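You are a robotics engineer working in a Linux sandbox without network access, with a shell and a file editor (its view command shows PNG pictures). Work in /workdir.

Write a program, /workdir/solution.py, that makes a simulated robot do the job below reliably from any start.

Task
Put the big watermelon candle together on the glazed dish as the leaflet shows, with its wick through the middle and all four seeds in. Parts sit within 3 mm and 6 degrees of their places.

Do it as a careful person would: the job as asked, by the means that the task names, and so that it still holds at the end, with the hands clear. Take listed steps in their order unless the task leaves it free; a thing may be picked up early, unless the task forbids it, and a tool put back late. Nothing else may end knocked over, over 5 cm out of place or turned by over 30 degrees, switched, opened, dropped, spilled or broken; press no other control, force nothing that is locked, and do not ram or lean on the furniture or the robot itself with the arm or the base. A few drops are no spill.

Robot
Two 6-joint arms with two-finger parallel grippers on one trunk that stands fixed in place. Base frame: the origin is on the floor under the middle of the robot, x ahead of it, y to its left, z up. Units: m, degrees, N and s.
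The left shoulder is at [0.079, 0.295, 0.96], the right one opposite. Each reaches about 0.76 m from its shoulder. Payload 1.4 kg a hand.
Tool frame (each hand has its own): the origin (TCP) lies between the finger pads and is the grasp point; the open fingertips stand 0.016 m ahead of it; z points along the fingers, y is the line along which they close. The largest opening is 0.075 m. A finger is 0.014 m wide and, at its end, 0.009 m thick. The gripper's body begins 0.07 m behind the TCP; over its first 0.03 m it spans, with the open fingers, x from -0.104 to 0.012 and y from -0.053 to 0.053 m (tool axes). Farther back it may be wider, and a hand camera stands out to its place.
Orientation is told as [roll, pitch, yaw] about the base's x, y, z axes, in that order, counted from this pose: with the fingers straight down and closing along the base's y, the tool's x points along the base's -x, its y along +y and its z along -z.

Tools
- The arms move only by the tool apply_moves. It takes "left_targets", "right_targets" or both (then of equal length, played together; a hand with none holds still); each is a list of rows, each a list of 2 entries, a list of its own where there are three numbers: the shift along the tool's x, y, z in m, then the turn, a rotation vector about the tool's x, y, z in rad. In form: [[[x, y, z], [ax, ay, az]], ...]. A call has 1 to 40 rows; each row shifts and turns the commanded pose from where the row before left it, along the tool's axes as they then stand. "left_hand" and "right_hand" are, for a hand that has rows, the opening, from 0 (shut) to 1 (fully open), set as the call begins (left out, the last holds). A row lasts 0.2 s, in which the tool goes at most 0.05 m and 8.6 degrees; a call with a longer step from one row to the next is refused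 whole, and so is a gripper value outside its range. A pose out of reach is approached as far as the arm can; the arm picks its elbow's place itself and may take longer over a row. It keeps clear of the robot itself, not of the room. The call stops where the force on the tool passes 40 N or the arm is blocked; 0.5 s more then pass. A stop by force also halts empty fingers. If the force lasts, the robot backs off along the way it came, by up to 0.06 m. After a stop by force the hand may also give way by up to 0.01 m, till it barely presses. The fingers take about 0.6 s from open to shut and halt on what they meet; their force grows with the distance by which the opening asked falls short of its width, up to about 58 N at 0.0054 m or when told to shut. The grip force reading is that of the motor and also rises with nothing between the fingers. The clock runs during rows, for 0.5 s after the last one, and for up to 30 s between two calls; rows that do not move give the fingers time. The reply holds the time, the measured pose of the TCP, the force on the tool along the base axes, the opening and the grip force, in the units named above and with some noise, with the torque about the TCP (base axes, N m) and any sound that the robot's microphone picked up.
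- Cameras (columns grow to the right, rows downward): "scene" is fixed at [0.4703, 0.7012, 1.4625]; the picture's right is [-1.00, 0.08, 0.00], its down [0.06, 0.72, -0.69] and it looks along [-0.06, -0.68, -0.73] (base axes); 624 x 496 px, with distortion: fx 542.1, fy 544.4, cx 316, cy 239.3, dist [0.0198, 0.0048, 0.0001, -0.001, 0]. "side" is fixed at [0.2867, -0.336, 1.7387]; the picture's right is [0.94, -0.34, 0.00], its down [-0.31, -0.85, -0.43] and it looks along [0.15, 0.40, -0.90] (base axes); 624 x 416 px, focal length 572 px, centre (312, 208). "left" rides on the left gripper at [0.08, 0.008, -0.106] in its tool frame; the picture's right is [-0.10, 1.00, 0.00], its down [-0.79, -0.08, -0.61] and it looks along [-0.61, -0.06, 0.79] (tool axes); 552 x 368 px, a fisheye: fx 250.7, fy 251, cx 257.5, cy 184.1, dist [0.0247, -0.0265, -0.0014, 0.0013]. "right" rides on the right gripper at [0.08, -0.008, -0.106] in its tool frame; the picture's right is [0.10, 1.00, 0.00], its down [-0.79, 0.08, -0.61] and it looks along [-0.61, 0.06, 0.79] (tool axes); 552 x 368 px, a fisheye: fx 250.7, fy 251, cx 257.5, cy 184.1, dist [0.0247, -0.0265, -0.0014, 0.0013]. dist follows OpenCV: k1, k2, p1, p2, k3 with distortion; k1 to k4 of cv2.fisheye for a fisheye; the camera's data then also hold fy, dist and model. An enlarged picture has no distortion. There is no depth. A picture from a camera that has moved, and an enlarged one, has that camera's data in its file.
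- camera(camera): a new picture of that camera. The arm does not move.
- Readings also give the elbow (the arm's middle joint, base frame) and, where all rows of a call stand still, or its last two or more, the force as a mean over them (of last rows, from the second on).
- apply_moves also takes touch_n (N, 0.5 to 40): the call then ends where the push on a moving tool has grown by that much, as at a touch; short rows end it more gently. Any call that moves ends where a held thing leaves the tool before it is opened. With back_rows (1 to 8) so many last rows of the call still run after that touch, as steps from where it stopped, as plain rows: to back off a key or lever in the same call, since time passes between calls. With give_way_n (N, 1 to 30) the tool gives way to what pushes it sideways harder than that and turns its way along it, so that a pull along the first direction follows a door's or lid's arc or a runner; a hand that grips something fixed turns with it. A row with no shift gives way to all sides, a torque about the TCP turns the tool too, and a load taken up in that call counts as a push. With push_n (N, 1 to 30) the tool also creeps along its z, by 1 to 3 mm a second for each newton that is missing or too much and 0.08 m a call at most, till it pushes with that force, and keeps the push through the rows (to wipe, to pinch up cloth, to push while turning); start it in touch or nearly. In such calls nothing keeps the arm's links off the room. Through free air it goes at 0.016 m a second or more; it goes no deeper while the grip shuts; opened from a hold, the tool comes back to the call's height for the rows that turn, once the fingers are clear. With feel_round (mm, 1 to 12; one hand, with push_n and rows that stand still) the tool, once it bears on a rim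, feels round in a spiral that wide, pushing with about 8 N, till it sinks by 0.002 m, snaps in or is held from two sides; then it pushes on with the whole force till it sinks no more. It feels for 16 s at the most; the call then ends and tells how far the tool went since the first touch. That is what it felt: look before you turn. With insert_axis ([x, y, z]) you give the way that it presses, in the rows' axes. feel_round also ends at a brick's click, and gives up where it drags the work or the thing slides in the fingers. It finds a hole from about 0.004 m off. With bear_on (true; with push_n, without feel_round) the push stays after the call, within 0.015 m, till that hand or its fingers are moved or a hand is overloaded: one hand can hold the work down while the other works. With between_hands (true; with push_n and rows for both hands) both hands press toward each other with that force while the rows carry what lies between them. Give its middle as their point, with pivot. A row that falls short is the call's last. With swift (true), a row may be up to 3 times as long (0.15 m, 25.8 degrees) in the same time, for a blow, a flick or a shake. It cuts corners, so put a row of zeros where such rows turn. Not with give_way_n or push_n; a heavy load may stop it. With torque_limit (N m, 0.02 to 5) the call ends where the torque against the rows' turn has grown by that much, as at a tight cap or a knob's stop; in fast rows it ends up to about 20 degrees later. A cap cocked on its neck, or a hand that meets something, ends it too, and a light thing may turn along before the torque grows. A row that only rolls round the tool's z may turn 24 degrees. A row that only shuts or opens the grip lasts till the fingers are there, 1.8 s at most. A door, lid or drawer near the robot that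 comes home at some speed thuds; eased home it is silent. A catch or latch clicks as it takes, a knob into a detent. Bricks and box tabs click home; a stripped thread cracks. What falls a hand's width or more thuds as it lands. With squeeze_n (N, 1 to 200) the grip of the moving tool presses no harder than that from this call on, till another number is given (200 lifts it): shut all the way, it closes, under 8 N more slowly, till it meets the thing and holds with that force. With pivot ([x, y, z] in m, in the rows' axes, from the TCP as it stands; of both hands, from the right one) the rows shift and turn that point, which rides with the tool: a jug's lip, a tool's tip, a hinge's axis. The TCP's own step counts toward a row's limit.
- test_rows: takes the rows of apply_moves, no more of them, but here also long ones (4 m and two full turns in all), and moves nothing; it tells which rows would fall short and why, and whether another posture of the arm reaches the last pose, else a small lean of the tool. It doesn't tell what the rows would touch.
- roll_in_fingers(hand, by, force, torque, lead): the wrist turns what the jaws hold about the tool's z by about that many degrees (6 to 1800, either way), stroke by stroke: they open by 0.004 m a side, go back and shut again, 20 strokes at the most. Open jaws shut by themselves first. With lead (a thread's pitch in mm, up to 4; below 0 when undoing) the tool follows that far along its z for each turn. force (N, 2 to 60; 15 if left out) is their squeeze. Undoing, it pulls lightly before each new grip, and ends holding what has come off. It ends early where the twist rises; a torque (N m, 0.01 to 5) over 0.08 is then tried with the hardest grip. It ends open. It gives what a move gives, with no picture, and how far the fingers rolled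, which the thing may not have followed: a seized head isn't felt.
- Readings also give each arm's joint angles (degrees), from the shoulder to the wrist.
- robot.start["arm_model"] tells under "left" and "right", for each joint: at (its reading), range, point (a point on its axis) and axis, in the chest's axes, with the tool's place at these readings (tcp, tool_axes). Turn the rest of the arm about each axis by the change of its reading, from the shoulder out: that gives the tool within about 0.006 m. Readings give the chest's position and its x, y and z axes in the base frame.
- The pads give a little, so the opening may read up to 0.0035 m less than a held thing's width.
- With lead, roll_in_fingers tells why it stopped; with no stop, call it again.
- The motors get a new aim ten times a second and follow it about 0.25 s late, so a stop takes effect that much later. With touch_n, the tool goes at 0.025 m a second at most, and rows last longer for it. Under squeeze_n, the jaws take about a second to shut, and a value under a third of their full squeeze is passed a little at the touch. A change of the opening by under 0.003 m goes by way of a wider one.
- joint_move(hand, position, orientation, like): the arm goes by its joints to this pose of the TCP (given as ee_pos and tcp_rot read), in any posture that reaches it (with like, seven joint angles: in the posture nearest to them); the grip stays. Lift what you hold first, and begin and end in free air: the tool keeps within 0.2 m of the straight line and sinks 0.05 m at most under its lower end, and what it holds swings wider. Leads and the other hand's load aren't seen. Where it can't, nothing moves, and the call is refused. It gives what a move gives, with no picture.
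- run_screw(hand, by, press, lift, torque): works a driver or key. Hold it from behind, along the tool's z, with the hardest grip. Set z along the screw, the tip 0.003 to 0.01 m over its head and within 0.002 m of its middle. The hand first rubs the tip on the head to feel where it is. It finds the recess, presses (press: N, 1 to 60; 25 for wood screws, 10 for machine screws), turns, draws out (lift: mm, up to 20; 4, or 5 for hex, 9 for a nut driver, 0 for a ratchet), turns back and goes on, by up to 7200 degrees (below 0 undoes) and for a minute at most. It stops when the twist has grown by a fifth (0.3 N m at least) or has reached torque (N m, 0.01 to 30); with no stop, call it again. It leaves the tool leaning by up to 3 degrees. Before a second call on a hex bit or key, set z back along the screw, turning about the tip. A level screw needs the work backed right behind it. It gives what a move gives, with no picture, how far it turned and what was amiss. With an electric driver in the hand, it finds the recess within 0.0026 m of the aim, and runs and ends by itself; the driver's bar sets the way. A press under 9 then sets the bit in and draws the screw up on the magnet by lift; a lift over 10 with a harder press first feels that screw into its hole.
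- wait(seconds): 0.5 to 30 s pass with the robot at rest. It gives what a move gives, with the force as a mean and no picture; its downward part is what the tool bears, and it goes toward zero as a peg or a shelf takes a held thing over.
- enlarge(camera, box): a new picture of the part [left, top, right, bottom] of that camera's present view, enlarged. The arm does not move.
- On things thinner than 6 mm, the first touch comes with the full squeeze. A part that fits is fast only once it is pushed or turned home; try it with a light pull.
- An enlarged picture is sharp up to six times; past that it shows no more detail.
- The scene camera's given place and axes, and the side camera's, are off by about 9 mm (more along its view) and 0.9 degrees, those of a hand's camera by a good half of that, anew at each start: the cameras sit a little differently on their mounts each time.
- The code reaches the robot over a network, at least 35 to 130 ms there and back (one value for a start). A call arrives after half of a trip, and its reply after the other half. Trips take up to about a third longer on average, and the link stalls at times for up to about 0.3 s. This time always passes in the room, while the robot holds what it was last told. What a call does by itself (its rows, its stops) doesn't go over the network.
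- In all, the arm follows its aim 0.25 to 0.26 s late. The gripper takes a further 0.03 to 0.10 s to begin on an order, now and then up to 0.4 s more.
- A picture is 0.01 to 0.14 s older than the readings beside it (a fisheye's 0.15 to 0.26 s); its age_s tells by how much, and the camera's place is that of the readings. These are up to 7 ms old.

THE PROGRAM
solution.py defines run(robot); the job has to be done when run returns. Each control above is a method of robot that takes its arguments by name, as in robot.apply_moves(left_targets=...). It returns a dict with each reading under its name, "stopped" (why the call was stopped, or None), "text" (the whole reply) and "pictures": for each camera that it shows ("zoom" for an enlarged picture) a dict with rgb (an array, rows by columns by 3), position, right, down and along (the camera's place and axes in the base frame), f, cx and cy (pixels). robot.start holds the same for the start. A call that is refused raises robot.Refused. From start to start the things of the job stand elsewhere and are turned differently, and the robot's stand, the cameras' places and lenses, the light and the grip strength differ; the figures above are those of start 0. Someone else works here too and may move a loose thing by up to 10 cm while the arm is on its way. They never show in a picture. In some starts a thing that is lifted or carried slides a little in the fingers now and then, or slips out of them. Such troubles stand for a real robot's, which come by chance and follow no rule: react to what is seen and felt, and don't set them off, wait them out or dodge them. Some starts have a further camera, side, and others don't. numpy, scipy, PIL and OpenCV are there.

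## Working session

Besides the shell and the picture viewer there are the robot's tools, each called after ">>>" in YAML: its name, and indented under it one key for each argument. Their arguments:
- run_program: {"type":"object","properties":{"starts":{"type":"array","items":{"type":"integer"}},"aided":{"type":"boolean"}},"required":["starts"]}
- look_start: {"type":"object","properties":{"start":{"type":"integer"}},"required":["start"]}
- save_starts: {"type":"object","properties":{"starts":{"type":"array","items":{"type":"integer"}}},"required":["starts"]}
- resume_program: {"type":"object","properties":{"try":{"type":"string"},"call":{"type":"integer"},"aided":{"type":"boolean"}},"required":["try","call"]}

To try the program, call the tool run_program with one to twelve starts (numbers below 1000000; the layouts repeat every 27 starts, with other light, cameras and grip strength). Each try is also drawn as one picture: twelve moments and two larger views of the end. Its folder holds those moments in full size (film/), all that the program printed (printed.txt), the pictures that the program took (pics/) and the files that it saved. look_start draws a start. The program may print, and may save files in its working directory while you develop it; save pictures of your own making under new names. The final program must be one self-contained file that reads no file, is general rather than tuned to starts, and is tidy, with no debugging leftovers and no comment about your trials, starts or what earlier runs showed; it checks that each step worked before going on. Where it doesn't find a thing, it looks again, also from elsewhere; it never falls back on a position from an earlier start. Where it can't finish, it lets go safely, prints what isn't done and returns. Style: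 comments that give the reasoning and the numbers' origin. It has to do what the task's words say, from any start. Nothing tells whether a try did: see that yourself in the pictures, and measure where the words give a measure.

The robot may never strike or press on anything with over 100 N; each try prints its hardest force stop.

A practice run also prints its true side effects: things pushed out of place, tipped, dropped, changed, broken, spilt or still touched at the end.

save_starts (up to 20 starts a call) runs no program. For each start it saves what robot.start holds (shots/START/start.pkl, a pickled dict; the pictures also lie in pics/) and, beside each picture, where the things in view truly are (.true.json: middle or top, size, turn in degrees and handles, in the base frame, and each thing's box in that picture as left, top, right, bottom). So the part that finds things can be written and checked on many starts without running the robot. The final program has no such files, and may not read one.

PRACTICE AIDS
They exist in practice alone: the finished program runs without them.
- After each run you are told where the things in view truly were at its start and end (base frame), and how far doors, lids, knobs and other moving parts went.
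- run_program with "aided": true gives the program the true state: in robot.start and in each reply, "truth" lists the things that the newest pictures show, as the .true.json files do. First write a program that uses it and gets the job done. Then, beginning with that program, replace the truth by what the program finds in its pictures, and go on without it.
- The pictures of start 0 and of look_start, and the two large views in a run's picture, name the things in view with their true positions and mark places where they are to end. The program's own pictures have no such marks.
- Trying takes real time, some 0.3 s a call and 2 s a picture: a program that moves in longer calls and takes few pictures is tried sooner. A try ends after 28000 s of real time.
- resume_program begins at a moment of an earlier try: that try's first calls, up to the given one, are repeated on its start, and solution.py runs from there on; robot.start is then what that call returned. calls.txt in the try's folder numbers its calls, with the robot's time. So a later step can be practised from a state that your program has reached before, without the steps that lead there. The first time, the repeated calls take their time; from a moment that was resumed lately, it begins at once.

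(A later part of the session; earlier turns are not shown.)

```bash
cd /workdir; cat src/h_eyes.py
```

```text
# ---------------------------------------------------------------------------------------------
# Measuring with the hands' cameras
# ---------------------------------------------------------------------------------------------

RECOGNISED = 0.68  # a support that a model seldom gets from anything but its part


def covariance_along(frame, spread):
    turn = np.kron(np.eye(2), frame[:3, :3])
    return turn @ np.diag(np.square(spread)) @ turn.T


class Eyes:
    def __init__(self, room):
        self.room = room

    # Calibration

    def find_mount(self, arm):
        """The open fingers show how the camera sits on the hand."""
        tips = np.vstack([FINGER_LINE * [1, side, 1] + [0, side * MAX_OPENING / 2, 0]
                          for side in (1, -1)])[[1, 4, 7, 9, 12, 15]]
        picture = arm.zoom(carry(arm.tool, tips), 8 * MM, masked=False)
        picture.pose = arm.calibration.mount
        fit = Fit([picture], finger_edges, np.eye(4), spread_of(4, 4, 0.4), 12 * MM)
        if fit.support > 0.6:
            arm.calibration.mount = inverse(fit.pose) @ arm.calibration.mount
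        return fit.support > 0.6

    def find_grey(self, arm, picture):
        """Takes the board's colour as the measure for this camera's colours."""
        pixels = picture.pixels(level_grid((-0.12, 0.12), (-0.3, 0.3), 0, 0.01) + self.room.board)
        grey = np.median(sample(picture.colours, pixels[picture.sees(pixels)]), 0)
        arm.grey, picture.colours = arm.grey * grey, picture.colours / grey.astype(np.float32)

    def take_bearings(self, arm, picture, links):
        """Finds the camera from the landmarks in a wide picture, and calibrates the arm by it."""
        room, calibration = self.room, arm.calibration
        picture.pose = calibration.tool(links) @ calibration.mount
        doubt = calibration.doubt(links)
        # The landmarks are moved in place of the camera, in a frame that has it at its origin.
        frame = shift(*picture.eye)
        landmarks = [(room.dish.pose, DISH.edges), (shift(*room.board), board_edges)]

        def edges(eye):
            return [edge.moved(inverse(frame) @ pose) for pose, edges_of in landmarks
                    for edge in edges_of(carry(inverse(pose) @ frame, eye))]

        guesses = [frame]
        if not calibration.sights:
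            # Readings may be off by 6 degrees. Start from the likeliest pose that brings the dish
            # to where it is seen, and from others along the three ways that then stay most open.
            dish = spot_dish(picture)
            if dish is None:
                return False
            known, seen = room.dish.middle - picture.eye, unit(dish - picture.eye)
            across = np.linalg.svd(seen[None])[2][1:]
            slopes = np.hstack([across, np.cross(known, across)])
            gain = doubt @ slopes.T @ np.linalg.inv(slopes @ doubt @ slopes.T + np.eye(2) * 1e-5)
            likeliest = -gain @ across @ known
            variances, ways = np.linalg.eigh((doubt - gain @ slopes @ doubt)[3:, 3:])
            guesses = [nudged(frame, likeliest)] + [
                nudged(frame, likeliest + side * np.append(np.cross(known, turn), turn))
                for turn in (ways * np.sqrt(variances)).T for side in (1.4, -1.4)]
        # Three standard deviations of the camera's turn, at the usual 0.3 m, and some more.
        reach = min(0.03, 0.9 * math.sqrt(np.trace(doubt[3:, 3:])) + 3 * MM)
        view = picture.without([part.solid for part in room.parts if part is not room.dish])
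        fit = max((Fit([view], edges, guess, doubt, reach) for guess in guesses), key=support_of)
        if fit.seen < 40 or fit.support < (0.6 if calibration.sights else 0.7):
            return False
        picture.pose = frame @ inverse(fit.pose) @ picture.pose
        calibration.add(links, picture.pose, fit.information)
        return True

    def follow_dish(self, picture):
        """If a wide picture shows that the dish has been pushed, puts it there on the map."""
        dish = self.room.dish
        if unit(picture.eye - dish.middle)[2] < 0.65:  # a flatter view can err by a centimetre
            return
        fit = self.fit(dish, [picture], self.at_rest(dish, 3), 5 * MM)
        place = spot_dish(picture) if fit.seen >= 50 and fit.support < 0.5 else None
        if place is not None:
            guess = shift(*place[:2], BOARD_TOP)
            fit = self.fit(dish, [picture], self.at_rest(dish, 8), 15 * MM, guess)
        moved = length(gap(dish.pose, fit.pose)[:2]) > 3.5 * MM  # less may be the camera's error
        if moved and fit.seen >= 50 and fit.support > 0.75:
            self.room.move(dish, shift(*fit.pose[:2, 3], BOARD_TOP))

    def find_leaflet(self, pictures):
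        """Where its foot runs decides how near to it a part can be taken."""
        room = self.room
        nearest = sorted(pictures, key=lambda picture: length(picture.eye - room.leaflet[:3, 3]))
        fit = Fit([self.unhidden(picture, room.dish) for picture in nearest[:8]], leaflet_edges,
                  room.leaflet, np.array([12 * MM] + [1e-5] * 4 + [2 * DEG]), 22 * MM)
        # If it is not made out, it is taken to be as near as it may be.
        room.leaflet = fit.pose if fit.support > 0.5 else shift(x=-0.02) @ room.leaflet

    # Parts

    def unhidden(self, picture, part):
        """The picture without the things that may stand in front of this part."""
        dish, solids = self.room.dish, []
        if part.pose[2, 3] < BOARD_TOP:
            solids = self.room.board_before(part.middle, picture.eye)
        for other in self.room.parts:
            if other is part or other.lost or part.is_in(other):
                continue
            if other.is_under(part) and other.middle[2] < part.middle[2]:
                continue
            solid = other.solid
            if other.base is not None:  # only what stands out of its base
                solid[:, 2] = np.maximum(solid[:, 2], other.base.top)
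            nearer = length(other.middle - picture.eye) < length(part.middle - picture.eye)
            if (part is dish or solid[:, 2].min() > part.middle[2]
                    or nearer and other.top > part.pose[2, 3] + 8 * MM):
                solids.append(solid)
        return picture.without(solids)

    def share_in_view(self, part, camera):
        """About how much of a part's height a camera sees over the board's edge."""
        solid, eye = part.solid, camera[:3, 3]
        depth = np.maximum(0, BOARD_TOP - solid[:, 2:])
        crossing = solid + (eye - solid) * depth / (eye[2] - solid[:, 2:])
        return 1 - np.mean((depth[:, 0] > 1 * MM) & (self.room.level_at(crossing) == BOARD_TOP))

    def fit(self, part, pictures, spread, reach, guess=None):
        """Fits a part to pictures, starting from where it is believed to be."""
        shape, guess = part.shape, part.pose if guess is None else guess
        cover = -math.inf  # the height up to which it is sunk in something
        bowls = [bowl for bowl in self.room.round_about(part, RIND, PITH)
                 if bowl.middle[2] < part.middle[2]]
        if shape is WICK:
            cover = max([other.top for other in self.room.round_about(part, HEART)], default=cover)
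        elif part.base is not None:
            cover = part.base.top
        elif shape is SEED and is_upright(guess) and self.room.off_rack(guess[:3, 3]) < 0:
            cover = BOARD_TOP + RACK_SOLID[:, 2].max()

        def in_sight(points, eye):
            free = points[:, 2] > cover + 1.5 * MM
            for bowl in bowls:  # what is down in it is seen only through its mouth
                depth, rays = np.maximum(0, bowl.top - points[:, 2:]), eye - points
                crossing = points + rays * depth / rays[:, 2:]
                off_axis = length(crossing[:, :2] - bowl.pose[:2, 3])
                free &= (depth[:, 0] == 0) | (off_axis < bowl.shape.hollow - 1.5 * MM)
            return free

        def edges(eye):
            found = shape.edges(eye) + (shape.pocket_edges() if part.pockets_known else [])
            found = [edge.only(in_sight(carry(guess, edge.points), carry(guess, eye)))
                     for edge in found]
            return [edge for edge in found if len(edge.points)]

        return Fit([self.unhidden(each, part) for each in pictures], edges, guess, spread, reach)

    def fit_again(self, part, picture, spread, reach):
        """The same with further tries from nearby, in case it catches on a shadow's edge."""
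        fit = self.fit(part, [picture], spread, reach)
        for x, y in ((0, 0), (1, 0), (0, 1), (-1, 0), (0, -1)):
            if fit.support < 0.72:
                guess = shift(x * reach / 3, y * reach / 3) @ part.pose
                fit = max(fit, self.fit(part, [picture], spread, reach / 2, guess), key=support_of)
        return fit

    @staticmethod
    def at_rest(part, across, turn=6.0):
        """How far a part that stands or lies may be from where it is believed to be."""
        upright = is_upright(part.pose)
        if upright and part.shape.is_round and not part.pockets_known:
            turn = 0.01  # nothing shows it
        return np.append(spread_of(across, 0.6, 0.5 if upright else 1.2)[:5], turn * DEG)

    def _guesses(self, part, eye):
        """The ways in which a spotted part may stand or lie; the usual ones come first."""
        shape, place = part.shape, part.middle
        if shape is WICK and not is_upright(part.pose):
            return [[part.pose @ shift(z=along * MM) for along in (0, -5, 5)]]
        # Near the board's edge it may be on the other level, along the same line of sight.
        level = place[2] = self.room.level_at(place)
        ray = eye - part.middle
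        other = place + ray * (TABLE_TOP + BOARD_TOP - 2 * level) / ray[2]
        places = [place] + [other] * int(self.room.can_stand_at(other, 6 * MM))
        turns = [spin("z", heading) for heading in HEADINGS[::2]]
        attitudes = [turns[:1 if shape.is_round else None]] + [
            [turn @ attitude for turn in turns] for attitude in shape.fallen]
        return [[standing_at(place, turn, shape) for place in places for turn in each]
                for each in attitudes]

    def _unlikely(self, part):
        """The support that a pose loses if it has no ground under it, or lies within something."""
        foot = np.append(part.middle[:2], part.solid[:, 2].min())
        if self.room.dish.is_under(part):
            return 1.0
        grounded = self.room.can_stand_at(foot, 3 * MM)
        # Only a seed is too small to lean on the board's edge.
        sunk = -self.room.off_board(part.solid).min() * (part.shape is SEED)
        return 0.1 * (not grounded) + 0.25 * ramp(sunk, 1.5 * MM, 4 * MM)

    def _best_guess(self, part, picture):
        for hole in self.room.board + RACK_HOLES:
            if part.shape is SEED and length((hole - part.middle)[:2]) < 0.011:
                # A wider search would catch on the dark hole's outline.
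                part.pose = shift(*hole) @ spin("z", math.pi)
                return self.fit_again(part, picture, self.at_rest(part, 1.5, 3), 2.5 * MM)
        fits = []
        for rank, guesses in enumerate(self._guesses(part, picture.eye)):
            for part.pose in guesses:
                fit = self.fit(part, [picture], self.at_rest(part, 8, 15),
                               min(0.025, 3 * MM + 0.4 * part.shape.radius))
                part.pose = fit.pose
                fit.support *= fit.seen >= 30
                fit.support -= 0.04 * min(rank, 2) + self._unlikely(part)
                fits.append(fit)
            if max(map(support_of, fits)) > 0.85:
                break
        return max(fits, key=support_of)

    def recognise(self, part, picture, enough=RECOGNISED):
        """Measures how a spotted part stands or lies. Gives the support; 0 if it is not there."""
        shape, spotted = part.shape, part.pose
        part.pockets_known = False
        best = self._best_guess(part, picture)
        if 0.3 < best.support < 0.93:  # from a truer place, a guess that was lost may do better
            part.pose = best.pose
            best = max(best, self._best_guess(part, picture), key=support_of)
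        if shape is SEED and best.support < 0.8:  # it may be farther off than a fit reaches
            part.pose = shift(*self._darkest_near(part, spotted, picture)) @ spotted
            best = max(best, self._best_guess(part, picture), key=support_of)
        part.pose = best.pose
        found = best.support > enough and not any(
            other is not part and other.checked and not other.lost and other.shape is shape
            and length(other.middle - part.middle) < 6 * MM for other in self.room.parts)
        if found and shape is SEED:
            found = self._is_dark_all_over(part, self.unhidden(picture, part))
        if found and shape is SEED and not is_upright(part.pose) and part.pose[0, 2] > 0:
            # Its ends are alike, and a hand best stands it up by the one toward the robot.
            part.pose = part.pose @ shift(z=shape.height) @ spin("x", math.pi)
        if found and shape is HEART and is_upright(part.pose):
            self.find_pockets(part, picture)
        part.pose, part.checked = part.pose if found else spotted, found
        return found * best.support

    def recognise_freely(self, part, pictures):
        """The same for a big part that rests on others, any way round, from several wide views."""
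        shape, fits = part.shape, []
        middle = spot_aloft(pictures, shape, part.middle, 0.04)[1]
        # Its axis is tried in directions some 35 degrees apart, along a spiral over the sphere.
        for k, upward in enumerate(np.linspace(1, -1, 36)):
            part.pose = (shift(*middle) @ spin("z", 137.5 * DEG * k) @ spin("y", math.acos(upward))
                         @ shift(*-shape.middle))
            for reach in (0.02, 0.008):
                fit = self.fit(part, pictures, spread_of(10, 10, 20), reach)
                part.pose = fit.pose
            fit.support *= fit.seen >= 50 * len(pictures)
            fit.support -= self.room.off_board(part.solid).min() < -4 * MM
            fits.append(fit)
        best = max(fits, key=support_of)
        part.pose = best.pose
        if shape is HEART and is_upright(part.pose):
            self.find_pockets(part, pictures[-1])
        return best.support * (best.support > RECOGNISED)

    def _darkest_near(self, seed, pose, picture):
        """The level shift from a seed's pose to where the picture looks most like one."""
        shifts = level_grid((-0.03, 0.03), (-0.03, 0.03), 0, 1 * MM)
        grid = shifts + carry(pose, SEED.middle)
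        score = votes([self.unhidden(picture, seed)], MARKS[SEED][0], grid)
        return shifts.reshape(-1, 3)[(score - 10 * length(shifts)).argmax()]

    @staticmethod
    def _is_dark_all_over(seed, picture):
        """The rack's holes have much of a seed's outline, but only their middles are dark."""
        scale = picture.scale_at(seed.middle)
        inside, near, far = (picture.silhouette(seed.solid, margin * MM * scale) > picture.hidden
                             for margin in (0, 1.5, 4))
        light, around = picture.colours.max(-1), far & ~near
        return (inside.any() and around.any()
                and np.percentile(light[inside], 85) < 0.85 * np.percentile(light[around], 70))

    def find_pockets(self, heart, picture):
        """Turns the heart's pose so that its four pockets lie where the picture is darkest."""
        picture = self.unhidden(picture, heart)
        points = np.stack([circle(radius * MM, HEART.height) for radius in (17, 19, 21, 23)])
        pixels = picture.pixels(carry(heart.pose, points))
        red, seen = sample(picture.colours, pixels)[..., 0], picture.sees(pixels)
        if seen.mean() > 0.5:
            waves = np.exp(4j * np.arctan2(points[..., 1], points[..., 0]))[seen]
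            phase = np.angle(np.sum((red[seen].mean() - red[seen]) * waves))
            heart.pose = heart.pose @ spin("z", phase / 4)
            heart.pockets_known = True

    @staticmethod
    def is_askew(seed, picture):
        """Whether the fingers have turned a seed till one of its long flanks lies on a pad."""
        spread = covariance_along(seed.pose, spread_of(1, 0.5, 1) * [1, 0.4, 1, 0.5, 1, 1])
        poses = [seed.pose @ shift(*SEED.FLATS) @ spin("z", turn * DEG) @ shift(*-SEED.FLATS)
                 for turn in (0, 21.5, -21.5)]
        square, *turned = (Fit([picture], SEED.edges, pose, spread, 1.5 * MM).support
                           for pose in poses)
        return max(turned) > max(square, 0.72)

    @staticmethod
    def seed_shift(seed, picture):
        """How far a seed held by its flats is seen from where it is believed to be, or None.

        The fingers hide its sides, so only its ends are looked for, along its middle line. That
        gives the shift across the line of sight.
        """
        ray, across = unit(seed.middle - picture.eye), seed.pose[:3, 1]
        way = unit(np.cross(across, ray))
        way *= -np.sign(way @ picture.pose[:3, 1])  # from its cap toward its foot
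        line = carry(seed.pose, SEED.solid * [1, 0, 1]) - picture.eye
        line = line / (line @ ray)[:, None] * length(seed.middle - picture.eye)
        cap, foot = line[(line @ way).argmin()], line[(line @ way).argmax()]
        size = round(length(foot - cap) / (0.1 * MM))  # the line is sampled each 0.1 mm
        points = picture.eye + cap + np.outer(np.arange(-80, size + 95) / size, foot - cap)
        # The darkest of some parallel lines finds its thin tip.
        pixels = picture.pixels(points + np.outer(np.linspace(-0.8, 0.8, 5) * MM, across)[:, None])
        colours = sample(picture.colours, pixels) + 0.1
        light = np.log(colours.max(-1).min(0))
        coloured = ramp(colours.max(-1) / colours.min(-1), 1.5, 2.2)
        black = (tone(colours - 0.1, "dark") * (1 - coloured)).max(0)

        def mean(values, first, count):
            sums = np.cumsum(values)
            return (sums[first + count] - sums[first]) / count

        # It is glossy: seen from its tip, its foot mirrors the ground, so only the cap's end tells.
        # Seen from behind, the cap may mirror the lamp, but the rest is black, unlike the pocket.
        caps = np.arange(10, 155)
        score = mean(light, caps - 8, 8) - mean(light, caps, 8)
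        if ray @ seed.pose[:3, 0] > 0:
            score = (np.minimum(score, 0.5) + mean(black, caps + size - 25, 25)
                     - mean(black, caps + size, 15) + 2 * (mean(black, caps, size) - 0.8))
        shifts = (caps - 79.5) * 0.1 * MM
        best = (score - 0.2 * ramp(np.abs(shifts), 1.2 * MM, 2 * MM)).argmax()  # mostly it stays
        return shifts[best] * way if score[best] > 0.3 else None

    def seated_fit(self, part, picture):
        """Where a picture shows the part resting flat on its base, or None if it does not."""
        base, dish, seat = part.base, self.room.dish, inverse(part.base.pose) @ part.pose
        # The dish tells the camera's pose, so that all in the candle is measured against it.
        fit = self.fit(dish, [picture], self.at_rest(dish, 2), 3 * MM)
        if fit.support > 0.55:
            picture.pose = dish.pose @ inverse(fit.pose) @ picture.pose
        flat = np.array([1, 1, 0.3, 0.3, 0.3, 1])
        if base is not dish:
            fit = self.fit(base, [picture], self.at_rest(base, 2) * flat, 3 * MM)
            if fit.support > 0.55:
                self.room.move(base, fit.pose)
        part.pose = base.pose @ seat
        fit = self.fit(part, [picture], self.at_rest(part, 2, 4) * flat, 4 * MM)
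        # The wick's place shows only by its disc, unless it stands in the heart's hole.
        enough = 75 if part.shape is WICK and not self.room.round_about(part, HEART) else 8
        return fit if fit.support > 0.65 and fit.seen >= enough else None

    def is_stuck(self, seed, picture, upright):
        """Whether a seed, for which there is this upright fit, has stuck aslant in its pocket.

        Its foot jams at about 17 degrees, 2 mm over the pocket's floor. Some leaning pose fits
        most pictures a little better than the upright one, so only a close fit counts.
        """
        enough = max(0.88, upright.support + 0.15)
        for lean in (17, -17):
            guess = seed.pose @ shift(z=6.5 * MM) @ spin("y", lean * DEG) @ shift(z=-4.5 * MM)
            fit = self.fit(seed, [picture], spread_of(1, 0.6, 2.5), 2 * MM, guess)
            if fit.support > enough and fit.seen >= 20 and tilt_of(fit.pose) > 15 * DEG:
                return True
        return False

    def is_gone(self, part, picture):
        """Whether a wide picture has a good view of a standing part's place, and shows it empty."""
        mark, place = MARKS[part.shape][0], part.pose[:3, 3]
        picture = self.unhidden(picture, part)
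        half, ray = mark.beside[-1][1] * MM + 0.004, part.middle - picture.eye
        grid = level_grid((-half, half), (-half, half), mark.height * MM, half / 20) + place
        if (not is_upright(part.pose) or length(ray) > 0.33 or ray[2] > -0.7 * length(ray)
                or picture.sees(picture.pixels(grid)).mean() < 0.75):
            return False
        return votes([picture], mark, grid)[16:25, 16:25].max() < 0.1
```

```bash
cd /workdir; cat src/j_job.py src/z_run.py
```

```text
# ---------------------------------------------------------------------------------------------
# The job
# ---------------------------------------------------------------------------------------------

# Poses from which the left hand looks; the right hand's are their mirror images.
OVERLOOK = [(0.33, 0.17, 0.95, -25), (0.30, 0.10, 0.97, 0), (0.36, 0.14, 0.97, -60)]
# From the dish: x, y, the height, the heading and the pitch. They turn every joint well, as the
# calibration needs, and see each place from several sides.
SURVEY = [(-0.09, 0.14, 0.95, -25, 5), (-0.03, 0.10, 0.90, 0, 0), (-0.01, 0.03, 0.87, -95, 12),
          (0.09, 0.06, 0.88, -20, 25), (0.0, 0.06, 0.87, 40, 18), (0.06, 0.26, 0.88, 0, 20),
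          (0.03, 0.27, 0.87, 75, 5), (-0.05, 0.30, 0.89, -65, 10), (-0.05, 0.27, 0.90, 0, -5)]
# The leaflet's steps after the dish, which is there already, and what each part goes on.
ORDER = [RIND, PITH, WICK, HEART] + [SEED] * 4
BASES = {RIND: DISH, PITH: RIND, WICK: PITH, HEART: PITH, SEED: HEART}


def pockets_of(heart):
    """The four seeds' poses, each with its tip toward the wick."""
    return [heart.pose @ spin("z", k * math.pi / 2) @ shift(HEART.POCKET_RADIUS, 0, SEED.seat)
            @ spin("z", math.pi) for k in range(4)]


class Job:
    def __init__(self, robot):
        self.robot = robot
        self.arms = [Arm(robot, hand) for hand in SIDE]
        for arm in self.arms:
            arm.take_aim()
            arm.open_to(MAX_OPENING)
            arm.glide(arm.joints(PARKING[arm.hand]))
        self.room = Room(self.find_board())
        self.eyes = Eyes(self.room)
        self.hands = Hands(self.room, self.arms, self.eyes)
        self.leads = {}     # for each shape, further places where it may have been spotted
        self.vain_searches = collections.Counter()
        self.upset = False  # whether the last step failed halfway
        self.inspected = False  # whether the finished candle has had its last look

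    def find_board(self):
        """The board's middle, by the dish on it, seen from high over anything on the table."""
        for (x, y, z, heading), arm in itertools.product(OVERLOOK, self.arms):
            side = SIDE[arm.hand]
            arm.glide(arm.joints(shift(x, side * y, z) @ tool_turn(side * heading * DEG, 5 * DEG)))
            picture = arm.look()
            dish = spot_dish(picture)
            if dish is not None:
                room = Room(np.array([dish[0], dish[1], BOARD_TOP]) - DISH_ON_BOARD)
                Eyes(room).find_grey(arm, picture)
                if Eyes(room).take_bearings(arm, picture, arm.links):
                    # The shoulder's seeming shift is the board's; the calibration starts anew.
                    board = room.board - np.append(arm.calibration.errors[6:8], 0)
                    arm.calibration = Calibration(arm.hand, arm.calibration.mount)
                    return board
            arm.glide(arm.joints(PARKING[arm.hand]))
        raise Trouble("the dish and its board are not to be seen")

    def survey_poses(self, arm):
        side, planner = SIDE[arm.hand], Planner(self.room, self.arms)
        for x, y, z, heading, pitch in SURVEY:
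            place = self.room.board + DISH_ON_BOARD + [x, side * y, z - BOARD_TOP]
            inward = unit((arm_root(arm.hand) - place) * [1, 1, 0])
            for pull, more in sorted(itertools.product(np.arange(0, 0.2, 0.01), (0, 8, 16)),
                                     key=lambda pair: pair[0] + 0.004 * pair[1]):
                tool = (shift(*place + pull * inward)
                        @ tool_turn(side * heading * DEG, (pitch + more) * DEG))
                if (planner.joint_strain(arm, tool) < 2
                        and planner.clearance(arm, tool, MAX_OPENING) > 0.04):
                    yield tool
                    break

    def survey(self):
        """Calibrates both arms; gives wide pictures of everything on the table."""
        pictures = []
        for arm in self.arms:
            waiting, mounted = [], bool(arm.calibration.sights)
            arm.open_to(MAX_OPENING)
            for tool in self.survey_poses(arm):
                self.hands.go(arm, tool)
                if not mounted:
                    self.eyes.find_grey(arm, arm.look())
                    mounted = self.eyes.find_mount(arm)
                    if not mounted:
                        continue
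                waiting.append((arm.look(), arm.links))
                if self.eyes.take_bearings(arm, *waiting[-1]):
                    pictures.append(waiting.pop()[0])
            pictures += [picture for picture, links in waiting
                         if self.eyes.take_bearings(arm, picture, links)]
            if len(arm.calibration.sights) < 5:
                arm.calibration = Calibration(arm.hand, arm.calibration.mount)  # to start anew
                raise Trouble(f"the {arm.hand} camera does not make out the board")
        return pictures

    # Finding the parts

    def parts_of(self, shape):
        return [part for part in self.room.parts if part.shape is shape]

    def take_stock(self):
        """Spots the parts, the big ones first, as they hide the small ones."""
        pictures = self.survey()
        for shape in BIG:
            self.leads[shape] = candidates(self.room, pictures, shape)
            for pose in self.leads[shape]:
                part = Part(shape, pose)
                whole = [picture for picture in pictures
                         if picture.sees(picture.pixels(part.solid)).mean() > 0.9]
                whole.sort(key=lambda picture: length(picture.eye - part.middle))
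                if any(self.eyes.recognise(part, picture) for picture in whole[:3]):
                    self.room.parts.append(part)
                    break
        self.eyes.find_leaflet(pictures)
        for shape in (SEED, WICK):
            self.leads[shape] = candidates(self.room, pictures, shape)
            for _ in range(min(len(self.leads[shape]), ORDER.count(shape))):
                self.room.parts.append(Part(shape, self.leads[shape].pop(0)))

    def examine(self, part):
        """Looks closely at a part from side after side till its pose is sure; tells if it is there.

        A seed is so small and glossy that a wrong pose can fit one picture as well as the right
        one, and the right one only poorly. So what counts most for it is that two pictures agree.
        """
        shape, found, sure, wide = part.shape, [], [], []
        distance = 0.055 + shape.radius + shape.height / 4
        views = self.hands.views(part.middle, distance, 4, *part.seen_from)
        for view, arm in enumerate(views):
            wide.append(self.hands.look(arm))
            picture = arm.zoom(part.solid, 8 * MM + 0.3 * shape.radius)
            support = self.eyes.recognise(part, picture, 0.55 if shape is SEED else RECOGNISED)
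            if not support and shape in BIG and view == 2:
                support = self.eyes.recognise_freely(part, wide)
            if support:
                alike = [each for each in found if shape.looks_alike(each[1], part.pose)]
                found.append((support, part.pose, [arm.camera]))
                sure = alike + found[-1:] if alike or shape is not SEED else []
            if sure or view > (shape in BIG) and not found:
                break
        support, part.pose, part.seen_from = max(sure or found, key=lambda each: each[0],
                                                 default=(0, part.pose, []))
        part.checked, part.doubted = bool(sure) or support > RECOGNISED, not sure
        part.lost = not part.checked
        return part.checked

    def _leads(self, shape, lost):
        """Where to look for a part: round where it was lost, then ever more widely."""
        if lost is not None:
            place = lost.middle * [1, 1, 0] + BOARD_TOP * UP
            pictures = [self.hands.look(arm) for arm in self.hands.views(place, 0.15, 4)]
            near = [pose for pose in candidates(self.room, pictures, shape)
                    if length(pose[:3, 3] - place) < 0.25]
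            yield from near[:3]
        leads, self.leads[shape] = self.leads[shape], []
        yield from leads[:3]
        yield from candidates(self.room, self.survey(), shape)[:4]

    def search(self, shape, lost=None):
        """Finds a part of this shape that is not on the map."""
        for pose in self._leads(shape, lost):
            part = Part(shape, pose)
            self.room.parts.append(part)
            try:
                found = self.examine(part)
            finally:
                self.room.parts.remove(part)
            if found:
                self.room.parts.append(part)
                break
        else:
            self.vain_searches[shape] += 1
        self.room.parts = [each for each in self.room.parts if each is not lost]
        if self.vain_searches[shape] == 3:
            raise NotFound(f"the {shape.name} is not to be found")

    def bring_map_up_to_date(self, shape):
        """Sees to it that all parts are on the map, and the loose ones of this shape measured.

        A part that is not found holds up the work only when it is needed, as it may be hidden
        behind another till then.
        """
        for _ in range(12):
            lost = [part for part in self.room.parts if part.lost]
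            loose = [part for part in self.parts_of(shape) if part.base is None]
            missing = [each for each in ORDER if len(self.parts_of(each)) < ORDER.count(each)
                       and (not self.vain_searches[each] or each is shape and not loose)]
            unchecked = [part for part in loose if not (part.checked or part.astray)]
            if lost:
                self.search(lost[0].shape, lost[0])
            elif missing:
                self.search(missing[0])
            elif unchecked:
                self.examine(min(unchecked, key=self.way_to))
            else:
                return
        raise Trouble("the parts are not where they are seen")

    # Building

    def way_to(self, part):
        """How far the hand that is at work is from a part."""
        return length(part.middle - min(self.arms, key=is_parked).tool[:3, 3])

    def goals(self, shape, base):
        """A function that lists the (pose, cost) places on the base for a part at some pose."""
        # It goes on the dish's axis as far as its play allows (2.2 mm for the rind, 1.3 mm for
        # the others), so that the small misses don't add up.
        inward = gap(base.pose, self.room.dish.pose)[:3] * [1, 1, 0]
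        inward = unit(inward) * min(length(inward), 0.8 * MM)
        seat = shift(*carry(base.pose, [0, 0, shape.seat]) + inward)

        def cost(yaw):
            # A hand turns by 90 degrees either way, so pockets in line with an arm are best filled.
            return (shape is HEART) * sum(
                math.sin(2 * (yaw - bearing(seat[:3, 3] - arm_root(hand)))) ** 2 for hand in SIDE)

        return lambda pose: [(seat @ spin("z", yaw), cost(yaw))
                             for yaw in bearing(pose[:, 0]) + HEADINGS]

    def next_seed(self, heart, rise):
        """The seed and pocket to begin with, so that all pairs together are easiest."""
        seeds = self.parts_of(SEED)
        pockets = [pocket for pocket in pockets_of(heart) if all(
            length(gap(pocket, seed.pose)[:3]) > 0.01 for seed in seeds if seed.base)]
        costs = {}
        for seed in (seed for seed in seeds if seed.base is None):
            planner = Planner(self.room, self.arms, seed)
            costs[seed] = [planner.finish(seed.pose, lambda _, end=pocket: [(end, 0)], rise)[0]
                           for pocket in pockets]
        pairings = [list(zip(costs, order))
                    for order in itertools.permutations(range(len(pockets)))]
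        pairs = min(pairings, key=lambda pairs: sum(min(costs[seed][k], 15) for seed, k in pairs))
        seed, k = min(pairs, key=lambda pair: min(costs[pair[0]][pair[1]], 15)
                      + 20 * self.way_to(pair[0]))
        return seed, lambda _: [(pockets[k], 0)]

    def move_one(self, shape, base):
        """Moves a loose part of the shape onto the base, or to a place on the way there."""
        in_the_way = [base] + (self.parts_of(WICK) if shape is HEART else [])
        rise = max(part.top for part in in_the_way) - base.pose[2, 3] - shape.seat + 10 * MM
        if shape is SEED:
            part, goals = self.next_seed(base, rise)
        else:
            part, goals = self.parts_of(shape)[0], self.goals(shape, base)
        hold, end, final = Planner(self.room, self.arms, part).transfer(goals, rise)
        self.hands.take(part, hold)
        if final:
            self.hands.put(hold.arm, end, rise, base)
            for wick in in_the_way[1:]:  # it should now stand out of the heart's hole
                wick.pose = shift(*gap(wick.pose, part.pose)[:2]) @ wick.pose
            self.check_seats([part] + in_the_way[1:], hold.arm)
        else:
            self.hands.put_down(hold.arm, end)

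    def clear_away(self, part):
        """Takes a part out of the candle again and puts it on the board."""
        hold, end, _ = Planner(self.room, self.arms, part).transfer(lambda _: [], HOVER)
        self.hands.take(part, hold)
        self.hands.put_down(hold.arm, end)

    # Checking

    def seat_of(self, part):
        """The pose that a part in the candle should have."""
        base = part.base
        if part.shape is SEED:
            return min(pockets_of(base), key=lambda pocket: length(gap(pocket, part.pose)[:3]))
        place = carry(base.pose, [0, 0, part.shape.seat])
        return shift(*place) @ spin("z", bearing(part.pose[:, 0]))

    def is_off(self, part, pose):
        """The task allows 3 mm and 6 degrees; the measure is good to a sixth of that."""
        off = gap(self.seat_of(part), pose)
        if part.shape is WICK:
            return length(off[:2]) > 5 * MM  # the heart's funnel takes in nearly twice that
        if part.shape is SEED:
            return length(off[:2]) > 2.6 * MM or abs(off[5]) > 5 * DEG
        return length(off[:2]) > 2.8 * MM  # more than its play, so it has caught on something

    def check_seats(self, parts, *arms):
        """Measures parts in the candle: with the arms that are over it, then from other sides."""
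        poor = {part: [] for part in parts}
        others = self.hands.views(parts[0].middle, 0.1, 3, *(arm.camera for arm in arms))
        for view, arm in enumerate(itertools.chain(arms, others)):
            if view >= len(arms):
                self.hands.look(arm)
            frames = [part.base if part.shape is SEED else self.room.dish for part in poor]
            picture = arm.zoom(np.vstack([part.solid for part in [*poor, *frames]]), 3 * MM)
            for part in list(poor):
                fit = self.eyes.seated_fit(part, picture)
                if not fit or part.shape is SEED and self.eyes.is_stuck(part, picture, fit):
                    continue
                if self.is_off(part, fit.pose):
                    poor[part].append(fit)
                else:
                    self.room.move(part, fit.pose)
                    part.checked = True
                    del poor[part]
            if not poor:
                return
        for part, fits in poor.items():
            if part.shape is SEED:  # it will be taken by feel, clear of the heart's top
                part.pose, part.astray = raised(self.seat_of(part), 2 * MM), True
            elif fits:
                part.pose = max(fits, key=support_of).pose
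            else:
                part.lost = True
            part.base, part.checked = None, True
        raise Trouble("not in place: " + ", ".join(part.shape.name for part in poor))

    def doubt_the_top(self):
        """Has the uppermost parts of the candle checked anew."""
        for part in self.placed():
            part.checked &= any(other.base is part for other in self.room.parts)

    def recover(self):
        """After a step has failed: nothing in the fingers, and these clear of everything."""
        for arm in self.arms:
            arm.take_aim()
            if not is_parked(arm):
                arm.mishaps.append(arm.tool)
            if arm.held:
                self.hands.put_down(arm, Planner(self.room, self.arms, arm.held).aside(arm))
            elif not is_parked(arm):
                near = [top for x, y, radius, top in self.room.posts()
                        if length(arm.tool[:2, 3] - [x, y]) < radius + 0.05]
                self.hands.withdraw(arm, max(near, default=BOARD_TOP))

    # The whole

    def placed(self):
        return sorted((part for part in self.room.parts if part.base),
                      key=lambda part: ORDER.index(part.shape))

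    def to_do(self):
        placed = collections.Counter(part.shape for part in self.placed())
        return list((collections.Counter(ORDER) - placed).elements())

    def finish_off(self):
        """Centres the candle: the seeds push it about, and the parts' plays add up to over 3 mm."""
        heart = self.parts_of(HEART)[0]
        for _ in range(4):
            self.check_seats([heart])
            if length(gap(self.room.dish.pose, heart.pose)[:2]) < 1.5 * MM:
                break
            self.hands.centre(heart)
        self.doubt_the_top()  # a later seed's fingers may also have met an earlier one

    def advance(self):
        """Does what is next; tells whether there was anything left to do."""
        if self.upset:
            self.recover()
            self.upset = False
        if not self.leads:
            self.take_stock()
        placed, to_do = self.placed(), self.to_do()
        if not to_do and not self.inspected:
            self.finish_off()
        self.inspected = not to_do
        unchecked = [part for part in placed if not part.checked]
        if unchecked:
            self.check_seats(unchecked)
        elif to_do:
            self.bring_map_up_to_date(to_do[0])
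            # What lies badly, or belongs after a part that has since come out, has to go first.
            wrong = [part for part in self.room.parts if part.astray] + [
                part for part in placed[-1:] if ORDER.index(part.shape) > ORDER.index(to_do[0])]
            if wrong:
                self.clear_away(wrong[0])
            else:
                self.move_one(to_do[0], self.parts_of(BASES[to_do[0]])[0])
        return bool(unchecked or to_do)

    def build(self):
        """Works till the candle is done, or forty steps in a row have brought it no further."""
        fewest, steps = len(ORDER), 0
        while steps < 40:
            try:
                if not self.advance():
                    return
            except NotFound:
                raise
            except FAILURES as trouble:
                print(trouble)
                self.upset = True
                if any(length((arm.tool[:3, 3] - self.room.dish.middle)[:2]) < 0.12
                       for arm in self.arms):
                    self.doubt_the_top()
            left = len(self.to_do())
            fewest, steps = min(fewest, left), steps + 1 if left >= fewest else 0
        raise Trouble("the steps keep failing")

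    def leave(self):
        """Lets go safely of whatever is held, and takes the hands clear."""
        for _ in range(3):
            try:
                if self.upset:
                    self.recover()
                for arm in self.arms:
                    self.hands.park(arm)
                return
            except FAILURES as trouble:
                print(trouble)
                self.upset = True


def run(robot):
    job = None
    try:
        job = Job(robot)
        job.build()
    except FAILURES as trouble:
        print(f"Giving up, as {trouble}.")
    undone = ORDER
    if job:
        job.leave()
        undone = job.to_do() + [part.shape for part in job.placed() if not part.checked]
    if undone:
        print("Not seen to be in place:", ", ".join(shape.name for shape in undone))
    else:
        print("The candle is put together.")
```

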